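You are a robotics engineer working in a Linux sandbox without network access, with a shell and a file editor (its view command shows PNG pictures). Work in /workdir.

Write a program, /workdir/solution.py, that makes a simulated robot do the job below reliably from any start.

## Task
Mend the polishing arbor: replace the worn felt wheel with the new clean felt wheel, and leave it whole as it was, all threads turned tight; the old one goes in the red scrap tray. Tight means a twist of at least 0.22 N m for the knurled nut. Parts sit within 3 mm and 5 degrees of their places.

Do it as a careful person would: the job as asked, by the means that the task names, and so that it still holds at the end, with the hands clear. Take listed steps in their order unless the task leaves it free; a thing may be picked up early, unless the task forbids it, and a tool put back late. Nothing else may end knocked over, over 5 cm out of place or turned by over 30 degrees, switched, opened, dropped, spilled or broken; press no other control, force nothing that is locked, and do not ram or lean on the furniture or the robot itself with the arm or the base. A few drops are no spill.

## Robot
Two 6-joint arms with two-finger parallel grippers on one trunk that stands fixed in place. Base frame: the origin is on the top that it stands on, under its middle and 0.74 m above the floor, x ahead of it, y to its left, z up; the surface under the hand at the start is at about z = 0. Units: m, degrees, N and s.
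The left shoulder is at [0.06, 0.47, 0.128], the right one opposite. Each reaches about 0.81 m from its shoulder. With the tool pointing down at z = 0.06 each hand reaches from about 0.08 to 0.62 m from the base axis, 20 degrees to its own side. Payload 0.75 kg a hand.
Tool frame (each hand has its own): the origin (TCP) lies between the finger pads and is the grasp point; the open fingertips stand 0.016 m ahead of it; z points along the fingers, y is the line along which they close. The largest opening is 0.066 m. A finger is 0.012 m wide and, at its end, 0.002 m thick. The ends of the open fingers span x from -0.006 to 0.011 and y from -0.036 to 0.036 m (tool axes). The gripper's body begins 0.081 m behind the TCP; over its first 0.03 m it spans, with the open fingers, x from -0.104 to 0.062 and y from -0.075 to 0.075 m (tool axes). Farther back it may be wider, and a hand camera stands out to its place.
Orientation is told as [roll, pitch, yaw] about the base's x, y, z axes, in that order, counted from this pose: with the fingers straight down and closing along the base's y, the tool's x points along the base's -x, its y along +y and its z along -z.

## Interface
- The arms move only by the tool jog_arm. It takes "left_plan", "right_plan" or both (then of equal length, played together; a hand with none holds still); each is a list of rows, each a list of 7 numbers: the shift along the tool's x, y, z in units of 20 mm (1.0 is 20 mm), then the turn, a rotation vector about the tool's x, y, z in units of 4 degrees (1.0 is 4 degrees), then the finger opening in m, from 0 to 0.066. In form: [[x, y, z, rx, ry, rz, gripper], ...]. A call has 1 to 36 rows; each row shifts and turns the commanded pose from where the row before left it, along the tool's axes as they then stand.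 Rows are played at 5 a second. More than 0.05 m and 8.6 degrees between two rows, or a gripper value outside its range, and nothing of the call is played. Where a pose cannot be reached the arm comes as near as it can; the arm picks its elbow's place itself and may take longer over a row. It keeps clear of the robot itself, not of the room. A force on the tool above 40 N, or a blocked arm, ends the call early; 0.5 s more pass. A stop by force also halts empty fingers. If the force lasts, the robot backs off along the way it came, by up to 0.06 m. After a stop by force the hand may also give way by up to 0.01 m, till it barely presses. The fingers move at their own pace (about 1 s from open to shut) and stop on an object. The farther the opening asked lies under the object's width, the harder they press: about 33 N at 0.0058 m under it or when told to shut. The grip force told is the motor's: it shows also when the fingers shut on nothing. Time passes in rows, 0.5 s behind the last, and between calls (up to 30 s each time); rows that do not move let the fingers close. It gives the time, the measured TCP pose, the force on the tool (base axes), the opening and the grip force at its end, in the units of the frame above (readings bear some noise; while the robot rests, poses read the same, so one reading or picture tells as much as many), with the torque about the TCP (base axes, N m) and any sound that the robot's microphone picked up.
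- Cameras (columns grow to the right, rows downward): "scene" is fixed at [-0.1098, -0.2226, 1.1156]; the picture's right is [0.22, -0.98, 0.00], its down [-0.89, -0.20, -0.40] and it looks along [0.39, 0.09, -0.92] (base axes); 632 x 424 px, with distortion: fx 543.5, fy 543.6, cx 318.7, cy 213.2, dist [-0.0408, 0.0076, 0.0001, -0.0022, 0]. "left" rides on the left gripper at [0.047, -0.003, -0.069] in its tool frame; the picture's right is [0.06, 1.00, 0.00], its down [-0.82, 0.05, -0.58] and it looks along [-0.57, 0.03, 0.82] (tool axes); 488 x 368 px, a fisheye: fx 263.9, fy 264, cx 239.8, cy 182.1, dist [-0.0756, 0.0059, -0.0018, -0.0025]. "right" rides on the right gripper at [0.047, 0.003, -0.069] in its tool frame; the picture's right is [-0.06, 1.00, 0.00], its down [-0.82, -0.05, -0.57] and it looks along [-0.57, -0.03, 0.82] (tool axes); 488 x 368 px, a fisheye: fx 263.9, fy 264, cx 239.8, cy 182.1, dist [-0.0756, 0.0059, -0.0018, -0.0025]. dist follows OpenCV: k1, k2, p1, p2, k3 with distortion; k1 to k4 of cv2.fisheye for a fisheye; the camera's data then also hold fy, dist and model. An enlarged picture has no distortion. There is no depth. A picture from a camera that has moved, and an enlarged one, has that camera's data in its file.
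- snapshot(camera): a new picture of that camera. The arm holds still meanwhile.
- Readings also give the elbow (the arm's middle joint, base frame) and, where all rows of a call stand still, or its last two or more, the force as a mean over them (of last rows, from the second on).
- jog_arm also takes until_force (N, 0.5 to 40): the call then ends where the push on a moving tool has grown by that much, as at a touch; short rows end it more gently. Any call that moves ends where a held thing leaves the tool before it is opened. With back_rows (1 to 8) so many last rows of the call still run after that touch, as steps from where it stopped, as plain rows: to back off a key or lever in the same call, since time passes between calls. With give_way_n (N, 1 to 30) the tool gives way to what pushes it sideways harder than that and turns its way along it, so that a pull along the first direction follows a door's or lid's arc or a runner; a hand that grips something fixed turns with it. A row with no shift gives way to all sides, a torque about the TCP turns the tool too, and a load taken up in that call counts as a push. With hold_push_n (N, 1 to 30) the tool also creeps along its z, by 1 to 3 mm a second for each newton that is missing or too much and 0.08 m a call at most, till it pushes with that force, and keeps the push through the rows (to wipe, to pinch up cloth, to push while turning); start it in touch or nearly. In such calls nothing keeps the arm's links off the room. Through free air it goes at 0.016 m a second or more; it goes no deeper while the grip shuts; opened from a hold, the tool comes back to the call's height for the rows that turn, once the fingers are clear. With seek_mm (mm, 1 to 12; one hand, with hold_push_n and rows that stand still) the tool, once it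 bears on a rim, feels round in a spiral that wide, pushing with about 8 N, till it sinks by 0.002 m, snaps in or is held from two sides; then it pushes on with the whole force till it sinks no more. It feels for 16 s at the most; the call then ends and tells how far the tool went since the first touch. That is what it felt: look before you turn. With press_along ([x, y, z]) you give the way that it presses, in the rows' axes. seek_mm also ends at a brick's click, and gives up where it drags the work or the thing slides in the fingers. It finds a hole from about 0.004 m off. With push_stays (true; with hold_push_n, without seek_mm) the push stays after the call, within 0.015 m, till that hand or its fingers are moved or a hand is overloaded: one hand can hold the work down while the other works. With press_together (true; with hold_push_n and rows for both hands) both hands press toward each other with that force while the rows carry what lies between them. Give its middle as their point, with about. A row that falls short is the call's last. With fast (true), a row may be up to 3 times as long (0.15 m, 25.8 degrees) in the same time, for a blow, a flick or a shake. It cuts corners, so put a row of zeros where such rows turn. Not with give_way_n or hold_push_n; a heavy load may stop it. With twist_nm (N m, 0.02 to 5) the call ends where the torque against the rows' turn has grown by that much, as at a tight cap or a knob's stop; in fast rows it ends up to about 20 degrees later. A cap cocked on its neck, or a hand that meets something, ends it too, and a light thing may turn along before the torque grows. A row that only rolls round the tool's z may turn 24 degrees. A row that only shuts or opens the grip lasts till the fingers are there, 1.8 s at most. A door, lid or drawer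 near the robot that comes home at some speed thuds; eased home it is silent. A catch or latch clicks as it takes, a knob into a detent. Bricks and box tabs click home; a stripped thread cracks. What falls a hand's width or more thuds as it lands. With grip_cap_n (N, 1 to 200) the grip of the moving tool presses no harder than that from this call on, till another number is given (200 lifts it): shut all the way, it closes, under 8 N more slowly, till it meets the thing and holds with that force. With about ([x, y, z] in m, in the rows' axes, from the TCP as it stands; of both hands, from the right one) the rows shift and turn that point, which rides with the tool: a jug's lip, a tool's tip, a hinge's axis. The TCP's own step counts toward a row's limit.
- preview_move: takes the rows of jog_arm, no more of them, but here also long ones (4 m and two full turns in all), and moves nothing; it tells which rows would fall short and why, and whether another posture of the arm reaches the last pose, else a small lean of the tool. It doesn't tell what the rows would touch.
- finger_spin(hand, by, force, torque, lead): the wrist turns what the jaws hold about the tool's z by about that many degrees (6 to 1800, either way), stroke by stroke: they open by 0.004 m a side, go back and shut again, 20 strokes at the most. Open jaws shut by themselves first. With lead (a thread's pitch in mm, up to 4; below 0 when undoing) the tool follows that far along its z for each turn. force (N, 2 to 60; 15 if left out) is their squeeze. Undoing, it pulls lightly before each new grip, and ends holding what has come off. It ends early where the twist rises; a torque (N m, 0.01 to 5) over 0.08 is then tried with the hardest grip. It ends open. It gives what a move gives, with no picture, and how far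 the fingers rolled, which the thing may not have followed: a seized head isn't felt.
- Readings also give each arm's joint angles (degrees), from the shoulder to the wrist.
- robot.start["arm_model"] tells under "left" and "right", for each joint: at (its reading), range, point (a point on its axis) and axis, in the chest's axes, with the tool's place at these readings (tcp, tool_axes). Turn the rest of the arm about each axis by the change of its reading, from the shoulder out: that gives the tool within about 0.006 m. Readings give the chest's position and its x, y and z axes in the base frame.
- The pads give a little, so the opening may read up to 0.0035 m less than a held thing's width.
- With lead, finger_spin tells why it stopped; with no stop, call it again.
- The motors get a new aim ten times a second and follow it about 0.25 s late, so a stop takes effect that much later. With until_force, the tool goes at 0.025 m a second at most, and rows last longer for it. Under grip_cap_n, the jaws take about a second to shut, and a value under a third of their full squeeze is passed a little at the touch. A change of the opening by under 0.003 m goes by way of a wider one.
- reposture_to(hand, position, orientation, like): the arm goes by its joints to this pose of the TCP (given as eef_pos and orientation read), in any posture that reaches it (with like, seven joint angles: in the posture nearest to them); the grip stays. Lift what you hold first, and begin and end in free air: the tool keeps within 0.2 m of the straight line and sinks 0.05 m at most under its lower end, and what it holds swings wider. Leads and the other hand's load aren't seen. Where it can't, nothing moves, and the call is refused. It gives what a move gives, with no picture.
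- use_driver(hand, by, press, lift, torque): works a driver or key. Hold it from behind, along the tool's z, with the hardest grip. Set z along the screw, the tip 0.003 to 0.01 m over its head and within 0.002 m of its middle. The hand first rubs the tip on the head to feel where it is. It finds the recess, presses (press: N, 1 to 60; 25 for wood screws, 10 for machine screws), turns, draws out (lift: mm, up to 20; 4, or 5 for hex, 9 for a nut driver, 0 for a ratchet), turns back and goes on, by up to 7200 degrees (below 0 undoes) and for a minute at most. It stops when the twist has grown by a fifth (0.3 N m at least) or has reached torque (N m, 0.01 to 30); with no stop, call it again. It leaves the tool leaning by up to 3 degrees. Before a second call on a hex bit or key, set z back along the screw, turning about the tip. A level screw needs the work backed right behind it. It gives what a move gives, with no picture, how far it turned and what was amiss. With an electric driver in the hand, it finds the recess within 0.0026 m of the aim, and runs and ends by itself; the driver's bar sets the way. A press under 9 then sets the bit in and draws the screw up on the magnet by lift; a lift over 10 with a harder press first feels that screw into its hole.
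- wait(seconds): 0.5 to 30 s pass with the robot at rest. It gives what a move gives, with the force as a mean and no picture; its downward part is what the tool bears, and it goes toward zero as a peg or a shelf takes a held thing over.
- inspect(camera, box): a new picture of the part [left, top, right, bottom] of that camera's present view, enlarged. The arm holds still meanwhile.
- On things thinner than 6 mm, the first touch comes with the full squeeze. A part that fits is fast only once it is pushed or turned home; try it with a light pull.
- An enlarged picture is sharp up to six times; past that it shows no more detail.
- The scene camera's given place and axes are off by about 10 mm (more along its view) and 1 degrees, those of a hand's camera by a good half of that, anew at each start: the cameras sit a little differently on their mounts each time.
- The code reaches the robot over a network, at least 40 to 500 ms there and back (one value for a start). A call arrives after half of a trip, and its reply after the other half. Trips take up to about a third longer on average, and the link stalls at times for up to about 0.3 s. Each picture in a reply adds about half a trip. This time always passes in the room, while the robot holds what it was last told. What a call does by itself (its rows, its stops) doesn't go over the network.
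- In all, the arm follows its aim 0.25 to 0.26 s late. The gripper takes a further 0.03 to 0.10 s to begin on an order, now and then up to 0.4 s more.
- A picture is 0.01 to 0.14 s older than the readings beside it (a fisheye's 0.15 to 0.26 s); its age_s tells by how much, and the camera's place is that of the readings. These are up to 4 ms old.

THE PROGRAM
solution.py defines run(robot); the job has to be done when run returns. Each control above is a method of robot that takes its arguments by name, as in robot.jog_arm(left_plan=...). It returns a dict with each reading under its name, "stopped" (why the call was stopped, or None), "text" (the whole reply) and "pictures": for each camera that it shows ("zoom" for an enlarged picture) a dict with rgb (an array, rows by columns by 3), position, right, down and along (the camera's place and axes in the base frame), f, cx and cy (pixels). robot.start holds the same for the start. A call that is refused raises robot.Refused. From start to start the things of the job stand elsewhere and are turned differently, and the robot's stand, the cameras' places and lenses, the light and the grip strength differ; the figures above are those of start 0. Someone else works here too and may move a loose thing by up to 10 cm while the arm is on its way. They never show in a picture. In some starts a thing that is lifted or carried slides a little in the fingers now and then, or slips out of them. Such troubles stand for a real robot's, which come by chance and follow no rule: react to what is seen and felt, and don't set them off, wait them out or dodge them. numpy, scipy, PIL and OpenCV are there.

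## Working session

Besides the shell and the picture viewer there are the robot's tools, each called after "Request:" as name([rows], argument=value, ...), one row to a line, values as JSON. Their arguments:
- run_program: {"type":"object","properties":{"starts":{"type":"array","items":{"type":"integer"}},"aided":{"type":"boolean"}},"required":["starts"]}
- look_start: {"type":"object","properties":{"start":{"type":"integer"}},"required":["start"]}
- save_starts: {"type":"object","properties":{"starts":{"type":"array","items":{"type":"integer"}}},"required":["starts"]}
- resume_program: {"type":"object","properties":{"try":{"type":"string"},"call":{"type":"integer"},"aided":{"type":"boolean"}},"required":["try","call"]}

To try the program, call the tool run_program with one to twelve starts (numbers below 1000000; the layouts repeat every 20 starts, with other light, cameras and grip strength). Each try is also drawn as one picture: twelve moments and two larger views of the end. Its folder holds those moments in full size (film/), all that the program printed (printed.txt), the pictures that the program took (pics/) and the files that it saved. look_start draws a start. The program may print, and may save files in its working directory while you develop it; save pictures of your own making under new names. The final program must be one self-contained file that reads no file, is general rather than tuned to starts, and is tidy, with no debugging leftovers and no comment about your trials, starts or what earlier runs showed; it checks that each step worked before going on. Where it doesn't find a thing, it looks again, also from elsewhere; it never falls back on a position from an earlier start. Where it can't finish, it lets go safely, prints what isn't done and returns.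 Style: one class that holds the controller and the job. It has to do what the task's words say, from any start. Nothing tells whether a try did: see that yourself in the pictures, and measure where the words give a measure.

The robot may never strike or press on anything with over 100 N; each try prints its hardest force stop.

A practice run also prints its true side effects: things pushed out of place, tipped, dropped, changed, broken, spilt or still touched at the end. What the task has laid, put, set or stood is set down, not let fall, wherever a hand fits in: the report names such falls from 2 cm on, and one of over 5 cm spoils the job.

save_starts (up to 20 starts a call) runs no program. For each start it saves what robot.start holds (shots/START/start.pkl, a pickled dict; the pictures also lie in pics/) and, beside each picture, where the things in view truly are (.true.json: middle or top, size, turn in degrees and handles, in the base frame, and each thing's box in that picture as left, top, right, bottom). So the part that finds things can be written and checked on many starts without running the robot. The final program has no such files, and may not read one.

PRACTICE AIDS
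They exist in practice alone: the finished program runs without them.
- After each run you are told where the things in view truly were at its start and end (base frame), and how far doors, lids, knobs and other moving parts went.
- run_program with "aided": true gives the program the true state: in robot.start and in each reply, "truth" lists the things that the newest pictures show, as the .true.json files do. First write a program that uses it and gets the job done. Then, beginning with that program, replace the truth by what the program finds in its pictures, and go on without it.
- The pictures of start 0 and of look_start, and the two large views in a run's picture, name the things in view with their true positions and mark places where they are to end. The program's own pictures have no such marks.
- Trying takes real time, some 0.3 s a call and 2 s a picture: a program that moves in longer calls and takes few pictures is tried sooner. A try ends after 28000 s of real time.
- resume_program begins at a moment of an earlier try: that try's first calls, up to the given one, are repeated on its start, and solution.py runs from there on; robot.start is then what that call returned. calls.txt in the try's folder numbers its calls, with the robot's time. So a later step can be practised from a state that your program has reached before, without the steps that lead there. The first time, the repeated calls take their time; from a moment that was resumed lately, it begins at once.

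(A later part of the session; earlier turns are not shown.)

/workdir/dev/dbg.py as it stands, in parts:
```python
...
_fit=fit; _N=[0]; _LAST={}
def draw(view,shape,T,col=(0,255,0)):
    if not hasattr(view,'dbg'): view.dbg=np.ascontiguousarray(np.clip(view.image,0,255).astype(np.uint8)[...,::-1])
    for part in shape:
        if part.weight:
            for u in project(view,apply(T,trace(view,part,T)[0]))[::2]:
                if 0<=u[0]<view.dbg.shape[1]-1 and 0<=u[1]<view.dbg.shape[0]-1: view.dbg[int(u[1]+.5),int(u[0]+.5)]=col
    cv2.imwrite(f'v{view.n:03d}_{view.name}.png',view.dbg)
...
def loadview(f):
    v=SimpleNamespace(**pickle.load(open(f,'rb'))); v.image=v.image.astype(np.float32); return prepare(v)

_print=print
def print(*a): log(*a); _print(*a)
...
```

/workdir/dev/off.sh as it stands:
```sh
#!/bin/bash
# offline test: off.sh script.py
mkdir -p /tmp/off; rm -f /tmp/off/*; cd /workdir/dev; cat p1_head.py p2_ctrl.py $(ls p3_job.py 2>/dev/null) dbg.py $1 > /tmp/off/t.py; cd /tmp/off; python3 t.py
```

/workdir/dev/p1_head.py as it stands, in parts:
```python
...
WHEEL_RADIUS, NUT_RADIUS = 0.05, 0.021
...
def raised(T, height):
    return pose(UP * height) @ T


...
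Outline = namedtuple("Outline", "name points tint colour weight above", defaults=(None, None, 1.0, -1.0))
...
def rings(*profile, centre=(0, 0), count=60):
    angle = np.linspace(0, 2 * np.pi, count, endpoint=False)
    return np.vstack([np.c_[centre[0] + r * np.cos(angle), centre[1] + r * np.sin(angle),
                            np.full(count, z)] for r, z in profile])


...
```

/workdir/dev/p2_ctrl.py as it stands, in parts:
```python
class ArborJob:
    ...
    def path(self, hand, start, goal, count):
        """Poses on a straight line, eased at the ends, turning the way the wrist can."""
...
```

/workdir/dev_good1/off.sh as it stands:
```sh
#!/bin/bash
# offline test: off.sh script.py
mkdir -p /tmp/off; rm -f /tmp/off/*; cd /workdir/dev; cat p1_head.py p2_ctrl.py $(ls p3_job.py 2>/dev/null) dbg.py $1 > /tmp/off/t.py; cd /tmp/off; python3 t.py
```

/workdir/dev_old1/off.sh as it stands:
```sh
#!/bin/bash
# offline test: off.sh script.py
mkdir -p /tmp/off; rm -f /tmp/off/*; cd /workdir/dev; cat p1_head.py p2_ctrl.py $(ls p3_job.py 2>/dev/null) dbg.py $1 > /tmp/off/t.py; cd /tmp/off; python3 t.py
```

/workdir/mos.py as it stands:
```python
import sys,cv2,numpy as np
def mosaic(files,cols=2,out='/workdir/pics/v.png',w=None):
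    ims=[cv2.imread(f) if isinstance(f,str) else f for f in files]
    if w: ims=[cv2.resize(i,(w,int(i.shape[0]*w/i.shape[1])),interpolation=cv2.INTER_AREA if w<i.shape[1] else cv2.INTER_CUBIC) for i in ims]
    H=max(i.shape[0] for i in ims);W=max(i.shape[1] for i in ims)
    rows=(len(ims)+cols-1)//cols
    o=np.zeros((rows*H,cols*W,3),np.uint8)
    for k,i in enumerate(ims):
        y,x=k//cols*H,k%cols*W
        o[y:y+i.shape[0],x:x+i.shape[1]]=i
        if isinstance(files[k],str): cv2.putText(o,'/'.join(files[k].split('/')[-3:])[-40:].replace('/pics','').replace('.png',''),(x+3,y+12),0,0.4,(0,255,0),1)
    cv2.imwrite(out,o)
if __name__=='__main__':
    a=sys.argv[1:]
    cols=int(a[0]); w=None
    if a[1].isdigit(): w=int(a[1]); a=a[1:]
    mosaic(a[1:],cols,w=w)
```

Request:
run_program(starts=[122,123,124,125,126,127,128,129,130,131,132,133])

```text
start 122: the program ran to its end; ended at 566 s after 369 calls; force stops 0; side effects: none; picture: runs/025_start122/film.png
truly, at the start (base frame, m): clean felt wheel middle [0.218, 0.199, 0.022], turned -32.0 degrees; knurled nut middle [0.305, -0.03, 0.126], turned -90.0 degrees; worn felt wheel middle [0.305, -0.03, 0.095], turned -90.0 degrees; felt scrap top [0.31, -0.26, 0.004], turned -93.0 degrees; red scrap tray middle [0.31, -0.26, 0.015], turned -93.0 degrees; leaflet middle [0.578, -0.105, 0.133], turned -83.0 degrees
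truly, at the end (base frame, m): clean felt wheel middle [0.305, -0.03, 0.095], turned -91.0 degrees; knurled nut middle [0.305, -0.03, 0.126], turned 143.0 degrees; worn felt wheel middle [0.312, -0.256, 0.026], turned -110.0 degrees; felt scrap top [0.311, -0.259, 0.004], turned -93.0 degrees; red scrap tray middle [0.311, -0.259, 0.015], turned -93.0 degrees
Done: the clean wheel is on, its nut is tight, and the worn wheel is in the tray.

start 123: the program ran to its end; ended at 532 s after 375 calls; force stops 0; side effects: none; picture: runs/025_start123/film.png
truly, at the start (base frame, m): clean felt wheel middle [0.392, 0.153, 0.022], turned -141.0 degrees; knurled nut middle [0.305, 0.02, 0.126], turned -90.0 degrees; worn felt wheel middle [0.305, 0.02, 0.095], turned -90.0 degrees; felt scrap top [0.31, -0.21, 0.004], turned -93.0 degrees; red scrap tray middle [0.31, -0.21, 0.015], turned -93.0 degrees; leaflet middle [0.603, -0.027, 0.133], turned -91.0 degrees
truly, at the end (base frame, m): clean felt wheel middle [0.305, 0.02, 0.095], turned -90.0 degrees; knurled nut middle [0.305, 0.02, 0.126], turned 151.0 degrees; worn felt wheel middle [0.312, -0.208, 0.026], turned -108.0 degrees; felt scrap top [0.311, -0.209, 0.004], turned -93.0 degrees; red scrap tray middle [0.311, -0.209, 0.015], turned -93.0 degrees
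Setback: the clean wheel slipped out of the fingers.
Done: the clean wheel is on, its nut is tight, and the worn wheel is in the tray.

start 124: the program ran to its end; ended at 486 s after 353 calls; force stops 0; side effects: none; picture: runs/025_start124/film.png
truly, at the start (base frame, m): clean felt wheel middle [0.318, 0.204, 0.022], turned -82.0 degrees; knurled nut middle [0.305, 0.02, 0.126], turned -90.0 degrees; worn felt wheel middle [0.305, 0.02, 0.095], turned -90.0 degrees; felt scrap top [0.31, -0.21, 0.004], turned -93.0 degrees; red scrap tray middle [0.31, -0.21, 0.015], turned -93.0 degrees; leaflet middle [0.567, 0.08, 0.133], turned -91.0 degrees
truly, at the end (base frame, m): clean felt wheel middle [0.305, 0.02, 0.095], turned -90.0 degrees; knurled nut middle [0.305, 0.02, 0.126], turned 148.0 degrees; worn felt wheel middle [0.311, -0.205, 0.026], turned -105.0 degrees; felt scrap top [0.311, -0.209, 0.004], turned -93.0 degrees; red scrap tray middle [0.311, -0.209, 0.015], turned -93.0 degrees
Done: the clean wheel is on, its nut is tight, and the worn wheel is in the tray.

start 125: the program ran to its end; ended at 1099 s after 863 calls; force stops 9, the hardest at 47 N; side effects: none; picture: runs/025_start125/film.png
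truly, at the start (base frame, m): clean felt wheel middle [0.23, 0.154, 0.022], turned -129.0 degrees; knurled nut middle [0.205, -0.03, 0.126], turned -90.0 degrees; worn felt wheel middle [0.205, -0.03, 0.095], turned -90.0 degrees; felt scrap top [0.21, -0.26, 0.004], turned -93.0 degrees; leaflet middle [0.46, 0.096, 0.133], turned -80.0 degrees; red scrap tray middle [0.21, -0.26, 0.015], turned -93.0 degrees
truly, at the end (base frame, m): 
Setback: the nut slipped out of the fingers.
Setback: the fingers did not shut on the nut.
Setback: the fingers did not shut on the nut.
Setback: the fingers did not shut on the nut.
Setback: the thread does not take.
Setback: the nut does not sit square in the fingers.
Setback: the thread does not take.
Setback: the nut does not sit square in the fingers.
Setback: the thread does not take.
Stopped: there were too many setbacks. Not done: put on the nut and tighten it.

start 126: the program ran to its end; ended at 513 s after 339 calls; force stops 0; side effects: none; picture: runs/025_start126/film.png
truly, at the start (base frame, m): clean felt wheel middle [0.35, 0.181, 0.022], turned 0.0 degrees; knurled nut middle [0.255, -0.03, 0.126], turned -90.0 degrees; worn felt wheel middle [0.255, -0.03, 0.095], turned -90.0 degrees; felt scrap top [0.26, -0.26, 0.004], turned -93.0 degrees; red scrap tray middle [0.26, -0.26, 0.015], turned -93.0 degrees; leaflet middle [0.542, 0.009, 0.133], turned -98.0 degrees
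truly, at the end (base frame, m): clean felt wheel middle [0.255, -0.03, 0.095], turned -90.0 degrees; knurled nut middle [0.255, -0.03, 0.126], turned 147.0 degrees; worn felt wheel middle [0.261, -0.26, 0.026], turned -107.0 degrees; felt scrap top [0.26, -0.26, 0.004], turned -93.0 degrees; red scrap tray middle [0.26, -0.26, 0.015], turned -93.0 degrees
Done: the clean wheel is on, its nut is tight, and the worn wheel is in the tray.

start 127: the program ran to its end; ended at 538 s after 338 calls; force stops 0; side effects: none; picture: runs/025_start127/film.png
truly, at the start (base frame, m): clean felt wheel middle [0.156, 0.314, 0.022], turned 44.0 degrees; knurled nut middle [0.255, 0.07, 0.126], turned -90.0 degrees; worn felt wheel middle [0.255, 0.07, 0.095], turned -90.0 degrees; felt scrap top [0.26, -0.16, 0.004], turned -93.0 degrees; red scrap tray middle [0.26, -0.16, 0.015], turned -93.0 degrees; leaflet middle [0.441, 0.186, 0.133], turned -94.0 degrees
truly, at the end (base frame, m): clean felt wheel middle [0.255, 0.07, 0.095], turned 90.0 degrees; knurled nut middle [0.255, 0.07, 0.126], turned 145.0 degrees; worn felt wheel middle [0.261, -0.155, 0.026], turned -103.0 degrees; felt scrap top [0.261, -0.158, 0.004], turned -93.0 degrees; leaflet middle [0.441, 0.186, 0.133], turned -94.0 degrees; red scrap tray middle [0.261, -0.158, 0.015], turned -93.0 degrees
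Done: the clean wheel is on, its nut is tight, and the worn wheel is in the tray.

start 128: the program ran to its end; ended at 899 s after 648 calls; force stops 3, the hardest at 50 N; side effects: none; picture: runs/025_start128/film.png
truly, at the start (base frame, m): clean felt wheel middle [0.356, 0.221, 0.022], turned -49.0 degrees; knurled nut middle [0.305, 0.02, 0.126], turned -90.0 degrees; worn felt wheel middle [0.305, 0.02, 0.095], turned -90.0 degrees; felt scrap top [0.31, -0.21, 0.004], turned -93.0 degrees; red scrap tray middle [0.31, -0.21, 0.015], turned -93.0 degrees; leaflet middle [0.599, 0.102, 0.133], turned -90.0 degrees
truly, at the end (base frame, m): 
Setback: the clean wheel slipped out of the fingers.
Setback: the nut slipped out of the fingers.
Setback: the nut slipped out of the fingers.
Setback: the nut does not sit square in the fingers.
Setback: the thread does not take.
Setback: the nut does not sit square in the fingers.
Setback: the thread does not take.
Stopped: there were too many setbacks. Not done: put on the nut and tighten it.

start 129: the program ran to its end; ended at 534 s after 351 calls; force stops 0; side effects: none; picture: runs/025_start129/film.png
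truly, at the start (base frame, m): clean felt wheel middle [0.338, 0.172, 0.022], turned -17.0 degrees; knurled nut middle [0.305, 0.02, 0.126], turned -90.0 degrees; worn felt wheel middle [0.305, 0.02, 0.095], turned -90.0 degrees; felt scrap top [0.31, -0.21, 0.004], turned -93.0 degrees; red scrap tray middle [0.31, -0.21, 0.015], turned -93.0 degrees; leaflet middle [0.559, 0.044, 0.133], turned -87.0 degrees
truly, at the end (base frame, m): clean felt wheel middle [0.305, 0.02, 0.095], turned -91.0 degrees; knurled nut middle [0.305, 0.02, 0.126], turned 147.0 degrees; worn felt wheel middle [0.312, -0.208, 0.026], turned -106.0 degrees; felt scrap top [0.311, -0.209, 0.004], turned -93.0 degrees; red scrap tray middle [0.311, -0.209, 0.015], turned -93.0 degrees
Done: the clean wheel is on, its nut is tight, and the worn wheel is in the tray.

start 130: the program ran to its end; ended at 730 s after 570 calls; force stops 7, the hardest at 48 N; side effects: none; picture: runs/025_start130/film.png
truly, at the start (base frame, m): clean felt wheel middle [0.282, 0.21, 0.022], turned 117.0 degrees; knurled nut middle [0.255, -0.03, 0.126], turned -90.0 degrees; worn felt wheel middle [0.255, -0.03, 0.095], turned -90.0 degrees; felt scrap top [0.26, -0.26, 0.004], turned -93.0 degrees; red scrap tray middle [0.26, -0.26, 0.015], turned -93.0 degrees; leaflet middle [0.555, 0.012, 0.133], turned -84.0 degrees
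truly, at the end (base frame, m): clean felt wheel middle [0.255, -0.03, 0.095], turned 88.0 degrees; knurled nut middle [0.072, -0.221, 0.009], turned 151.0 degrees; worn felt wheel middle [0.261, -0.258, 0.026], turned -110.0 degrees; felt scrap top [0.26, -0.26, 0.004], turned -93.0 degrees; red scrap tray middle [0.26, -0.26, 0.015], turned -93.0 degrees
Setback: the nut slipped out of the fingers.
Setback: the fingers did not shut on the nut.
Setback: the thread does not take.
Setback: the nut does not sit square in the fingers.
Setback: the nut slipped out of the fingers.
Setback: the thread does not take.
Setback: the nut slipped out of the fingers.
Stopped: there were too many setbacks. Not done: put on the nut and tighten it.

start 131: the program ran to its end; ended at 624 s after 364 calls; force stops 0; side effects: none; picture: runs/025_start131/film.png
truly, at the start (base frame, m): clean felt wheel middle [0.185, 0.279, 0.022], turned 171.0 degrees; knurled nut middle [0.205, 0.07, 0.126], turned -90.0 degrees; worn felt wheel middle [0.205, 0.07, 0.095], turned -90.0 degrees; felt scrap top [0.21, -0.16, 0.004], turned -93.0 degrees; leaflet middle [0.487, 0.118, 0.133], turned -93.0 degrees
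truly, at the end (base frame, m): clean felt wheel middle [0.205, 0.07, 0.095], turned 89.0 degrees; knurled nut middle [0.205, 0.07, 0.126], turned 162.0 degrees; worn felt wheel middle [0.211, -0.158, 0.026], turned -101.0 degrees; felt scrap top [0.21, -0.159, 0.004], turned -93.0 degrees; red scrap tray middle [0.21, -0.159, 0.015], turned -93.0 degrees; leaflet middle [0.487, 0.118, 0.133], turned -93.0 degrees
Done: the clean wheel is on, its nut is tight, and the worn wheel is in the tray.

start 132: the program ran to its end; ended at 483 s after 348 calls; force stops 0; side effects: none; picture: runs/025_start132/film.png
truly, at the start (base frame, m): clean felt wheel middle [0.337, 0.184, 0.022], turned -48.0 degrees; knurled nut middle [0.305, 0.02, 0.126], turned -90.0 degrees; worn felt wheel middle [0.305, 0.02, 0.095], turned -90.0 degrees; felt scrap top [0.31, -0.21, 0.004], turned -93.0 degrees; red scrap tray middle [0.31, -0.21, 0.015], turned -93.0 degrees; leaflet middle [0.592, 0.074, 0.133], turned -88.0 degrees
truly, at the end (base frame, m): clean felt wheel middle [0.305, 0.02, 0.095], turned -91.0 degrees; knurled nut middle [0.305, 0.02, 0.126], turned 142.0 degrees; worn felt wheel middle [0.311, -0.207, 0.026], turned -106.0 degrees; felt scrap top [0.311, -0.209, 0.004], turned -93.0 degrees; red scrap tray middle [0.311, -0.209, 0.015], turned -93.0 degrees
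Done: the clean wheel is on, its nut is tight, and the worn wheel is in the tray.

start 133: the program ran to its end; ended at 528 s after 364 calls; force stops 0; side effects: none; picture: runs/025_start133/film.png
truly, at the start (base frame, m): clean felt wheel middle [0.309, 0.22, 0.022], turned -146.0 degrees; knurled nut middle [0.305, 0.07, 0.126], turned -90.0 degrees; worn felt wheel middle [0.305, 0.07, 0.095], turned -90.0 degrees; felt scrap top [0.31, -0.16, 0.004], turned -93.0 degrees; red scrap tray middle [0.31, -0.16, 0.015], turned -93.0 degrees; leaflet middle [0.554, 0.171, 0.133], turned -82.0 degrees
truly, at the end (base frame, m): clean felt wheel middle [0.305, 0.07, 0.095], turned 89.0 degrees; knurled nut middle [0.305, 0.07, 0.126], turned 171.0 degrees; worn felt wheel middle [0.312, -0.155, 0.026], turned -104.0 degrees; felt scrap top [0.311, -0.158, 0.004], turned -93.0 degrees; red scrap tray middle [0.311, -0.158, 0.015], turned -93.0 degrees; leaflet middle [0.554, 0.171, 0.133], turned -82.0 degrees
Setback: the nut has to be taken another way.
Done: the clean wheel is on, its nut is tight, and the worn wheel is in the tray.
```

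```bash
cd /workdir/runs; for s in 125 128 130; do echo == $s; grep -n -E "Setback|STEP|^HOLD.*nut|LOWER nut|PULL|stopped|heard" 025_start$s/log.txt | cut -c1-175 | sed 's/head pan.*| //' | awk '/slipped/{f=1} f' | head -24; done
```

```text
== 125
165:Setback: the nut slipped out of the fingers.
294:#155 195s jog_ar r 3  [ 162.5 -149.2   20. ] [1.1, -22.8, 73.7] F [-0.2, -1.1, 0.4] M -0.06 g 0.0628 0.0 stopped in row 1 (right hand): the force on the tool passed its li
295:Setback: the fingers did not shut on the nut.
327:#178 217s jog_ar r 3  [ 163.1 -151.4   20.2] [1.0, -25.0, 72.6] F [0.0, -0.3, 2.2] M -0.03 g 0.0569 0.0 stopped in row 1 (right hand): the force on the tool passed its lim
328:Setback: the fingers did not shut on the nut.
360:#198 238s jog_ar r 1  [ 162.9 -151.4   19.8] [1.0, -22.9, 72.7] F [1.2, 1.1, 4.7] M 0.26 g 0.0655 0.1 stopped in row 1 (right hand): the force on the tool passed its limit
371:HOLD False nut mm   0.0   0.0   0.0 deg   0.0   0.0   0.0 pos [ 8.1 -1.  23.3]
373:LOWER nut 11.9/2 10.0/4 7.0/4 3.4/4 0.2/3 -2.7/4 -5.1/8 -4.8/18
384:STEP scrap_worn_wheel
464:STEP mount_clean_wheel
540:STEP fit_nut
565:#357 419s jog_ar r 3  [  79.  -176.2   16.9] [1.5, -0.3, 85.9] F [1.9, 0.2, -1.4] M 0.02 g 0.0639 0.0 stopped in row 1 (right hand): the force on the tool passed its limit
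566:Setback: the fingers did not shut on the nut.
598:#379 440s jog_ar r 1  [  71.3 -176.2   16.9] [1.6, -0.4, 88.8] F [-0.6, -1.9, 0.3] M 0.03 g 0.0661 0.1 stopped in row 1 (right hand): the force on the tool passed its limi
618:HOLD True nut mm  -0.6   1.2   0.1 deg   0.0  -0.9   1.2 pos [ 2.  -0.1 22.3]
619:LOWER nut 3.2/2 2.5/3 -1.0/3 -3.9/3 -5.0/4 -5.0/14
623:PULL True 6.4/-7
635:HOLD True nut mm  -0.3  -0.0   4.3 deg  -0.0   0.8   0.1 pos [ 1.7 -0.1 26.6]
636:LOWER nut 4.2/2 3.3/2 1.0/3 -3.0/3 -4.7/4 -4.9/9 -5.0/10
640:PULL True 7.7/-6
652:HOLD True nut mm   0.1   0.0   2.6 deg  -0.1   0.5  -0.1 pos [ 1.8 -0.1 29.2]
653:LOWER nut 6.0/2 0.1/0 -1.4/1 -3.4/2 -6.5/2 -10.8/2 -12.4/2 -15.1/7 -15.4/13
657:PULL True 6.0/-6
660:Setback: the thread does not take.
== 128
304:Setback: the clean wheel slipped out of the fingers.
397:STEP fit_nut
421:#285 380s jog_ar l 12  [138.6 157.9  74.3] [3.7, 2.9, -79.9] F [-0.1, -0.8, 3.6] M -0.02 g 0.0 25.9 stopped in row 10 (left hand): the held thing left the tool; the comman
422:Setback: the nut slipped out of the fingers.
455:Setback: the nut slipped out of the fingers.
458:#307 406s jog_ar l 1  [139.  159.8  90.4] [3.6, 3.0, -79.8] F [-0.7, 3.2, -0.7] M -0.06 g 0.0 22.2 stopped in row 1 (left hand): the held thing left the tool; the commande
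495:#332 434s jog_ar l 1  [ 59.  154.2  17.4] [3.5, 2.6, -95.0] F [1.6, 1.2, 0.9] M 0.03 g 0.066 0.1 stopped in row 1 (left hand): the force on the tool passed its limit at 41
515:HOLD True nut mm   0.1   2.2   0.2 deg  -0.1  -0.4  -1.1 pos [ 3.   0.2 22.5]
516:Setback: the nut does not sit square in the fingers.
527:HOLD True nut mm  -0.0   0.0  -0.1 deg  -0.1  -0.0   0.7 pos [ 3.   0.2 22.4]
529:LOWER nut 12.6/2 9.8/2 6.8/2 4.4/2 1.1/1 -1.2/3 -3.8/3 -4.7/10
560:#381 496s jog_ar l 1  [141.7 157.   16.9] [3.5, 3.0, -80.3] F [1.0, 1.9, -0.4] M -0.03 g 0.0658 0.0 stopped in row 1 (left hand): the force on the tool passed its limit at
580:HOLD True nut mm   0.4   1.6  -0.0 deg  -0.1  -0.3   0.9 pos [ 2.1  0.2 22.5]
581:LOWER nut 2.0/2 -1.1/-4 -1.1/2 -4.4/-1 -6.5/4 -10.9/3 -14.6/2 -15.7/10 -15.8/11 -15.8/13
583:#412 543s jog_ar l 36 {'twist_nm': 0.15} [312.2  26.3 133.9] [-2.6, 2.9, -166.9] F [-0.8, 2.4, -1.0] M -0.04 g 0.0401 30.6 stopped in row 33 (left hand): the torque grew b
585:PULL True 6.0/-6
597:HOLD True nut mm   0.3   0.1   1.8 deg  -0.4   2.6  -0.5 pos [ 2.5  0.3 24.4]
598:LOWER nut 4.1/1 1.1/1 -3.4/2 -4.9/2 -6.1/7 -6.0/10
602:PULL True 9.1/-4
614:HOLD True nut mm  -0.0  -0.0   0.1 deg   0.0  -0.0   0.1 pos [ 2.4  0.2 24.5]
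615:LOWER nut 3.6/1 1.1/2 -2.2/-2 -4.9/2 -6.0/9 -11.1/1 -12.4/3 -14.5/7 -15.6/11 -15.7/13
619:PULL True 3.6/-6 9.8/-6
622:Setback: the thread does not take.
632:HOLD True nut mm  -0.6  -0.0  -0.8 deg   0.2  -2.1  -0.1 pos [ 1.8  0.2 23.6]
== 130
158:Setback: the nut slipped out of the fingers.
176:STEP scrap_worn_wheel
256:STEP mount_clean_wheel
356:STEP fit_nut
380:#248 328s jog_ar r 3  [  95.4 -226.9   17.7] [0.7, -1.4, 81.7] F [-0.7, -2.0, -1.5] M 0.06 g 0.0479 0.1 stopped in row 1 (right hand): the force on the tool passed its lim
381:Setback: the fingers did not shut on the nut.
384:#249 330s jog_ar r 1  [  95.1 -226.8   17.7] [0.6, -1.4, 80.8] F [0.2, -1.5, -0.1] M 0.01 g 0.0405 32.7 stopped in row 1 (right hand): the force on the tool passed its lim
414:#264 346s jog_ar r 1  [  94.7 -227.5   17.3] [0.6, -1.5, 82.8] F [1.1, -1.4, -0.5] M 0.0 g 0.0656 0.0 stopped in row 1 (right hand): the force on the tool passed its limit
434:HOLD True nut mm  -0.2   0.5   0.2 deg   0.2  -0.4   0.9 pos [ 2.   0.  22.9]
435:LOWER nut 5.4/0 2.3/2 0.2/2 -3.3/2 -5.3/4 -9.6/3 -11.2/4 -14.1/3 -15.3/8 -15.4/14
437:#291 378s jog_ar r 36 {'twist_nm': 0.15} [250.3 -27.5 135.2] [-2.3, 0.9, -164.9] F [-2.7, -4.5, -2.2] M -0.03 g 0.0401 30.0 stopped in row 3 (right hand): the torque grew 
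439:PULL True 10.5/-6
450:HOLD True nut mm  -0.8  -0.0  -0.1 deg  -0.1  -0.6  -0.6 pos [ 1.2 -0.  22.8]
451:LOWER nut 2.7/-1 -0.0/0 -1.8/2 -5.0/1 -6.1/4 -10.4/3 -14.6/1 -15.0/1 -15.3/13
453:#314 399s jog_ar r 36 {'twist_nm': 0.15} [250.6 -27.5 135. ] [-2.1, 0.6, -165.2] F [-1.6, -5.0, -1.6] M 0.0 g 0.0401 29.6 stopped in row 3 (right hand): the torque grew by
455:PULL True 4.9/-7 8.5/-7
466:HOLD True nut mm   0.3  -0.0   2.1 deg  -0.1   2.3   0.1 pos [ 1.5 -0.  24.9]
467:LOWER nut 4.5/-1 0.3/3 -2.8/2 -5.5/3 -7.9/2 -10.3/1 -12.9/2 -15.2/6 -15.8/12
471:PULL True 6.5/-8
474:Setback: the thread does not take.
484:HOLD True nut mm   1.0   0.0   5.6 deg   0.1   5.6  -0.2 pos [ 2.5  0.  30.5]
486:LOWER nut 13.5/2 10.3/4 7.6/2 4.0/3 0.9/2 -1.9/2 -3.8/8 -4.2/20
517:#377 486s jog_ar r 1  [  81.2 -197.3   17.6] [0.6, -1.4, 87.4] F [0.0, -1.7, 0.3] M -0.01 g 0.0658 0.1 stopped in row 1 (right hand): the force on the tool passed its limi
537:HOLD True nut mm  -0.0  -0.5   4.9 deg   0.0   2.5  -0.4 pos [ 2.5 -0.  27.5]
```

```bash
cd /workdir; sed -n '150,178p' runs/025_start130/log.txt | cut -c1-150; ls runs/025_start130/v1[0-3]*.png runs/025_start130/v2[3-9]*.png | xargs -n1 basename | tr '\n' ' '; echo; ls runs/025_start128/v3[0-5]*.png | xargs -n1 basename | tr '\n' ' ' ; echo; ls runs/025_start125/v1[0-5]*.png | xargs -n1 basename | tr '\n' ' '
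```

```text
#91 138s jog_ar r 3  [252.1 -27.3 147.8] [-0.1, 1.9, -76.1] F [-2.6, -5.0, -0.5] M -0.03 g 0.04 33.2 
#92 142s jog_ar r 14  [253.4 -28.2 150.8] [-1.8, 0.2, -148.8] F [-0.8, -2.3, -2.6] M -0.01 g 0.04 33.2 
NOTE nut [252.2 -27.8 127.8] tilt 0.3 yaw 3.8 stack
PULL True 5.3/-7
#94 144s jog_ar r 3  [253.5 -29.5 179.7] [-1.3, -0.1, -149.1] F [-3.1, -6.6, -6.0] M 0.0 g 0.04 32.7 
#95 146s jog_ar r 7  [252.7 -29.  182.1] [1.4, -0.8, 66.8] F [-1.4, -4.2, -2.7] M 0.04 g 0.0401 32.7 
#97 150s jog_ar r 12  [  79.4 -200.4  196.3] [0.2, -2.4, 86.8] F [0.7, 7.5, 2.0] M -0.04 g 0.0401 32.9 
#98 152s jog_ar r 6  [  81.5 -199.1   93. ] [0.5, -1.7, 86.3] F [0.3, -2.6, -1.0] M 0.06 g 0.0002 24.6 heard: thud | stopped in row 6 (right hand): th
Setback: the nut slipped out of the fingers.
RECOVER
== saved recover98 at call 98
#100 155s jog_ar r 3  [  80.9 -198.5   93.3] [1.0, -2.0, 86.4] F [-0.5, -0.8, -1.1] M 0.02 g 0.0655 0.0 
#101 157s jog_ar r 5  [  80.8 -199.2  132.7] [1.1, -2.2, 86.5] F [0.1, 0.3, -5.8] M 0.02 g 0.0655 0.1 
CREEP mm   0.0   0.2   0.4 deg   0.0   0.0   0.0
   fit v103 0.03 face:0.04 fill 0.04 moved mm   6.4   2.4  -1.7 deg  -0.6   0.8  -6.2
   fit v103 0.04 face:0.05 fill 0.04 moved mm  -0.9  -3.8  13.4 deg   0.1  -1.2   1.0
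   fit v103 0.01 face:0.01 fill 0.03 moved mm   0.0  -0.9   6.5 deg  -0.0  -0.5  -0.7
   fit v103 0.03 face:0.05 fill 0.03 moved mm   1.0  -1.4  11.5 deg  -0.5  -0.4  -5.9
   fit v104 0.19 hole:0.13 face:0.19 fill 0.99 moved mm   0.5 -16.0  -1.2 deg   5.3  -1.1  -9.4
   fit v104 0.75 hole:0.62 face:0.79 fill 0.85 moved mm   1.4  -0.6  -7.1 deg  -5.0  -3.1  -2.1
   fit v105 0.59 hole:0.21 face:0.71 fill 0.90 moved mm  -0.8   0.7  -0.3 deg   2.3   2.2   0.1
   fit v105 0.63 hole:0.21 face:0.76 fill 0.90 moved mm  -0.9   0.7  -0.2 deg   2.2   2.5  -1.9
   fit v105 0.59 hole:0.21 face:0.70 fill 0.90 moved mm  -0.9   0.7  -0.2 deg   2.4   2.6  -0.4
   fit v105 0.63 hole:0.21 face:0.76 fill 0.90 moved mm  -0.0   0.2  -0.3 deg   2.9   2.2  -1.7
NOTE nut [ 100.8 -231.9   -7.2] tilt 2.9 yaw -3.9 
== saved remove_nut at call 105
STEP scrap_worn_wheel
#106 162s jog_ar r 3  [  80.7 -198.6  189.7] [1.6, -2.1, 86.6] F [0.2, 1.7, -4.9] M 0.01 g 0.0655 0.1 
#107 165s jog_ar r 12  [252.3 -26.7 192.1] [1.3, -1.0, 67.6] F [-6.0, -10.5, -4.9] M 0.01 g 0.0655 0.0 
v103_right.png v104_right.png v105_right.png v109_right.png v112_right.png v113_right.png v116_right.png v119_right.png v122_right.png v128_right.png v132_right.png v133_right.png v233_right.png v236_right.png v239_right.png v253_right.png v256_right.png v259_right.png v262_right.png v271_right.png v275_right.png v276_right.png v298_right.png v299_right.png 
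v311_left.png v312_left.png v313_left.png v318_left.png v321_left.png v324_left.png v339_left.png v343_left.png v344_left.png v349_left.png v350_left.png 
v101_right.png v102_right.png v103_right.png v104_right.png v105_right.png v106_right.png v107_right.png v108_right.png v109_right.png v112_right.png v113_right.png v114_right.png v115_right.png v116_right.png v117_right.png v118_right.png v119_right.png v120_right.png v121_right.png v124_scene.png v125_scene.png v129_right.png v130_right.png v131_right.png v134_right.png v135_right.png v136_right.png v139_right.png v142_right.png v143_right.png v146_right.png 
```

```bash
cd /workdir; python3 mos.py 4 400 runs/025_start130/v{105,233,239,276}_right.png runs/025_start128/v{313,324,344}_left.png runs/025_start125/v146_right.png
```

```text
(no output)
```

View /workdir/pics/v.png

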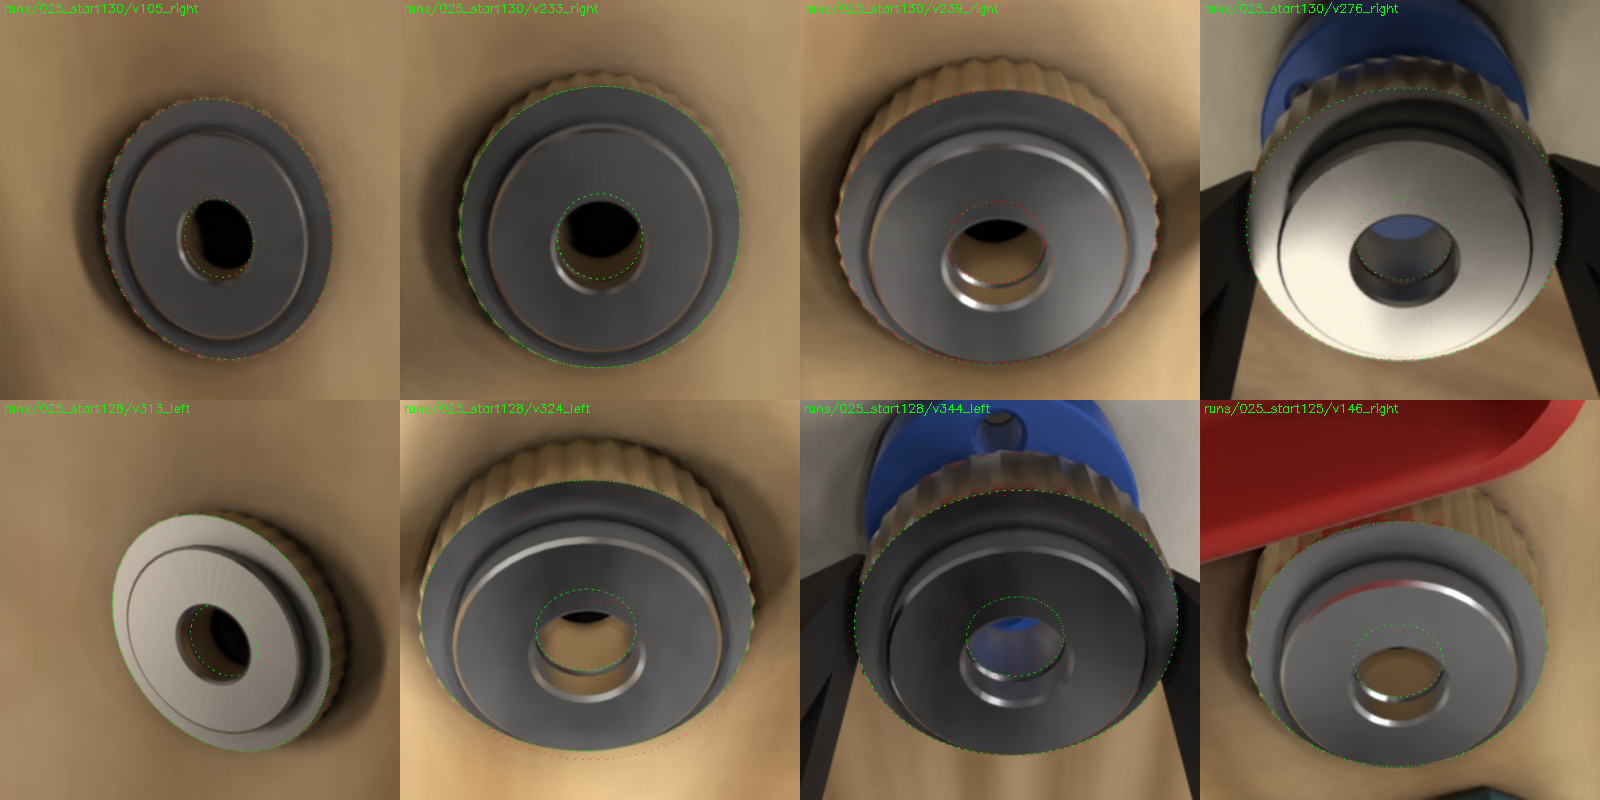

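```bash
cd /workdir; ls runs/025_start125/film | tr '\n' ' '; python3 - <<'E'
import pickle,glob
f=sorted(glob.glob('shots/*/start.pkl'))[0]
d=pickle.load(open(f,'rb')); m=d['arm_model']['right']
for k in m: print(k,m[k])
E
python3 mos.py 2 800 runs/025_start125/v124_scene.png $(ls runs/025_start125/film/* | sed -n '3p;7p;13p')
```

```text
00_0s.png 01_36s.png 02_87s.png 03_127s.png 04_179s.png 05_248s.png 06_381s.png 07_533s.png 08_660s.png 09_771s.png 10_957s.png 11_1099s.png at [0.12, -19.08, 0.0, 90.84, -0.19, 108.93, -0.18]
range [[-175.0, 175.0], [-104.0, 70.0], [0.0, 0.0], [2.0, 178.0], [-175.0, 175.0], [-105.0, 126.0], [-175.0, 175.0]]
point [[0.06, -0.47, -0.048], [0.06, -0.47, 0.0], [0.06, -0.47, 0.0], [0.0182, -0.4701, 0.303], [0.2081, -0.4697, 0.3656], [0.3031, -0.4695, 0.3969], [0.3019, -0.4698, 0.2922]]
axis [[0.0, 0.0, 1.0], [-0.0021, 1.0, 0.0], [0.0, 0.0, 0.0], [-0.0021, 1.0, 0.0], [0.9497, 0.002, 0.313], [-0.0011, 1.0, -0.0032], [-0.012, -0.0032, -0.9999]]
slides [False, False, False, False, False, False, False]
tcp [0.3008, -0.4701, 0.1972]
tool_axes [[-0.9999, -0.0034, 0.0112], [-0.0034, 1.0, -0.0031], [-0.0112, -0.0032, -0.9999]]
```

View /workdir/pics/v.png

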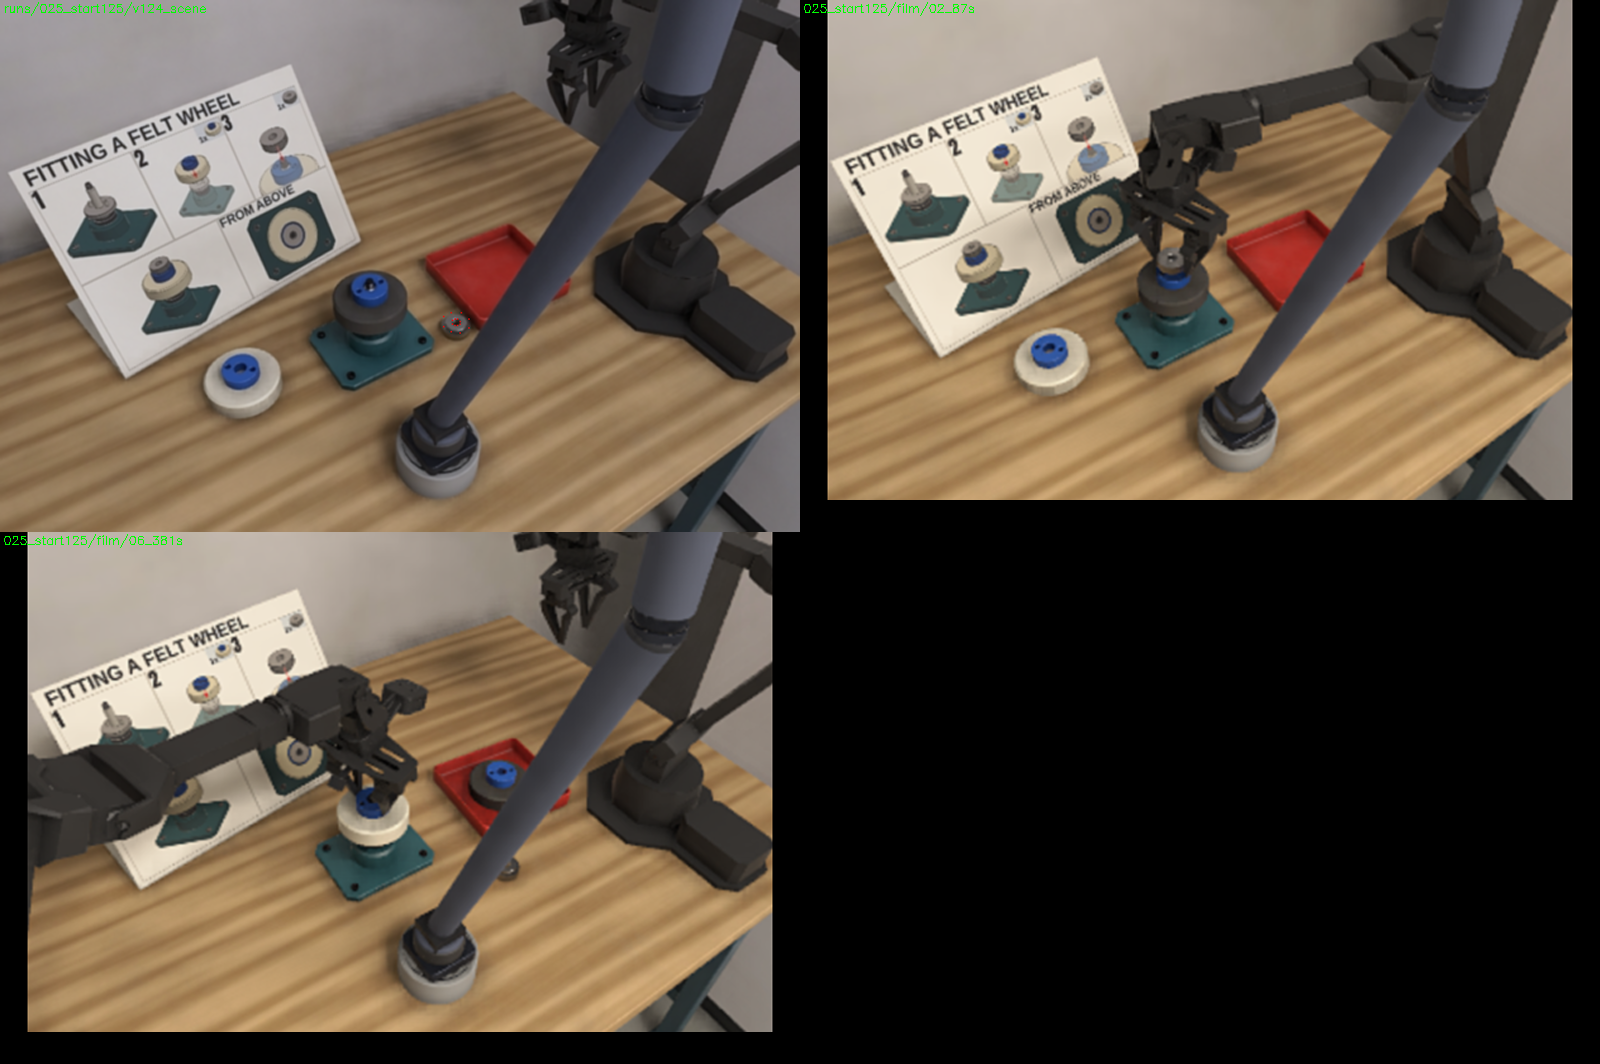

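```bash
cd /workdir/dev; cat > t36.py <<'E'
import itertools
def loadfits(d):
    out=[]
    with open(d+'/fits.pkl','rb') as f:
        while True:
            try: out.append(pickle.load(f))
            except EOFError: break
    return out
cases=[]
for s,first in ((130,105),(128,313),(125,129)):
    d=f'/workdir/runs/025_start{s}'; best={}
    for n,shape,guess,a,k,T,score in loadfits(d):
        if len(shape)==3 and shape[0].name=='hole' and n>=first and score>0.55 and score>best.get(n,(0,))[0] and os.path.exists(f'{d}/v{n:03d}.pkl'): best[n]=(score,T,guess)
    ns=sorted(best); _print(s,len(ns))
    cases+=[(d,n,best[n][1],best[n][2]) for n in ns]
pickle.dump(cases,open('/workdir/dev/flipcases.pkl','wb'))
sub=[(loadview(f'{d}/v{n:03d}.pkl'),T) for d,n,T,g in cases[::max(1,len(cases)//16)]]
def model(rh,rb,zf=0.013,zb=0.017):
    return [Outline("hole", rings((rh, zb))),Outline("boss", rings((rb, zb))),
       Outline("face", rings((0.0208, zf),(0.016,0.0165)), None, "grey"),
       Outline("knurl", rings((NUT_RADIUS, 0), (NUT_RADIUS, zf)), None, "any", 0.0)]
for rh,rb,zf in [(.0066,.0155,.013),(.0066,.016,.013),(.0066,.0165,.013),(.007,.0155,.013),(.007,.016,.013),(.0074,.016,.013),(.007,.016,.0125),(.007,.016,.0135)]:
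    rs=[_fit(v,model(rh,rb,zf),_fit(v,model(rh,rb,zf),raised(T,.004),15,(.02,.1,.1)).pose,6,(.02,.1,.1)) for v,T in sub]
    _print(rh,rb,zf,'score %.2f'%np.median([r.score for r in rs]),{k:round(float(np.median([r.scores[k] for r in rs])),2) for k in ('hole','boss','face')},'min boss %.2f'%min(r.scores['boss'] for r in rs))
E
./off.sh t36.py
```

```text
130 37
128 29
125 54
0.0066 0.0155 0.013 score 0.50 {'hole': 0.47, 'boss': 0.37, 'face': 0.63} min boss 0.11
0.0066 0.016 0.013 score 0.50 {'hole': 0.43, 'boss': 0.39, 'face': 0.64} min boss 0.30
0.0066 0.0165 0.013 score 0.57 {'hole': 0.52, 'boss': 0.54, 'face': 0.59} min boss 0.29
0.007 0.0155 0.013 score 0.49 {'hole': 0.46, 'boss': 0.5, 'face': 0.51} min boss 0.21
0.007 0.016 0.013 score 0.51 {'hole': 0.56, 'boss': 0.57, 'face': 0.42} min boss 0.38
0.0074 0.016 0.013 score 0.45 {'hole': 0.28, 'boss': 0.55, 'face': 0.4} min boss 0.31
0.007 0.016 0.0125 score 0.59 {'hole': 0.66, 'boss': 0.65, 'face': 0.54} min boss 0.21
0.007 0.016 0.0135 score 0.44 {'hole': 0.48, 'boss': 0.52, 'face': 0.33} min boss 0.24
```

```bash
cd /workdir/dev; cat > t37.py <<'E'
cases=pickle.load(open('/workdir/dev/flipcases.pkl','rb'))
sub=[[loadview(f'{d}/v{n:03d}.pkl'),raised(T,.004)] for d,n,T,g in cases[::max(1,len(cases)//14)]]
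def model(rh,rb,zf,rf):
    return [Outline("hole", rings((rh/1e3, .017))),Outline("boss", rings((rb/1e3, .017))),
       Outline("face", rings((rf/1e3, zf/1e3),(rb/1e3,0.0165)), None, "grey"),
       Outline("knurl", rings((NUT_RADIUS, 0), (NUT_RADIUS, zf/1e3)), None, "any", 0.0)]
def ev(p):
    rs=[_fit(v,model(*p),T,10,(.02,.1,.1)) for v,T in sub]; return np.mean([r.score for r in rs]),rs
p=[7,16.3,12.5,20.8]; best,rs=ev(p)
for step in (.4,.4,.2,.2):
    for i in range(3):
        for sg in (1,-1):
            q=list(p); q[i]+=sg*step; s,r=ev(q)
            if s>best: best,p,rs=s,q,r; break
    for x,r in zip(sub,rs): x[1]=r.pose
    _print(np.round(p,2),'%.3f'%best,{k:np.percentile([r.scores[k] for r in rs],[0,50]).round(2).tolist() for k in ('hole','boss','face')})
for i,(v,T) in enumerate(sub[:12]):
    v.n=i; draw(v,model(*p),T)
E
./off.sh t37.py; cd ..; python3 mos.py 4 400 /tmp/off/v00[0-7]*.png
```

```text
[ 7.4 16.3 12.5 20.8] 0.690 {'hole': [0.18, 0.28], 'boss': [0.71, 0.79], 'face': [0.66, 0.8]}
[ 7.  16.3 12.5 20.8] 0.691 {'hole': [0.08, 0.27], 'boss': [0.69, 0.82], 'face': [0.67, 0.77]}
[ 7.2 16.3 12.3 20.8] 0.700 {'hole': [0.2, 0.39], 'boss': [0.69, 0.75], 'face': [0.66, 0.77]}
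[ 7.2 16.3 12.5 20.8] 0.709 {'hole': [0.14, 0.36], 'boss': [0.67, 0.81], 'face': [0.69, 0.76]}
```

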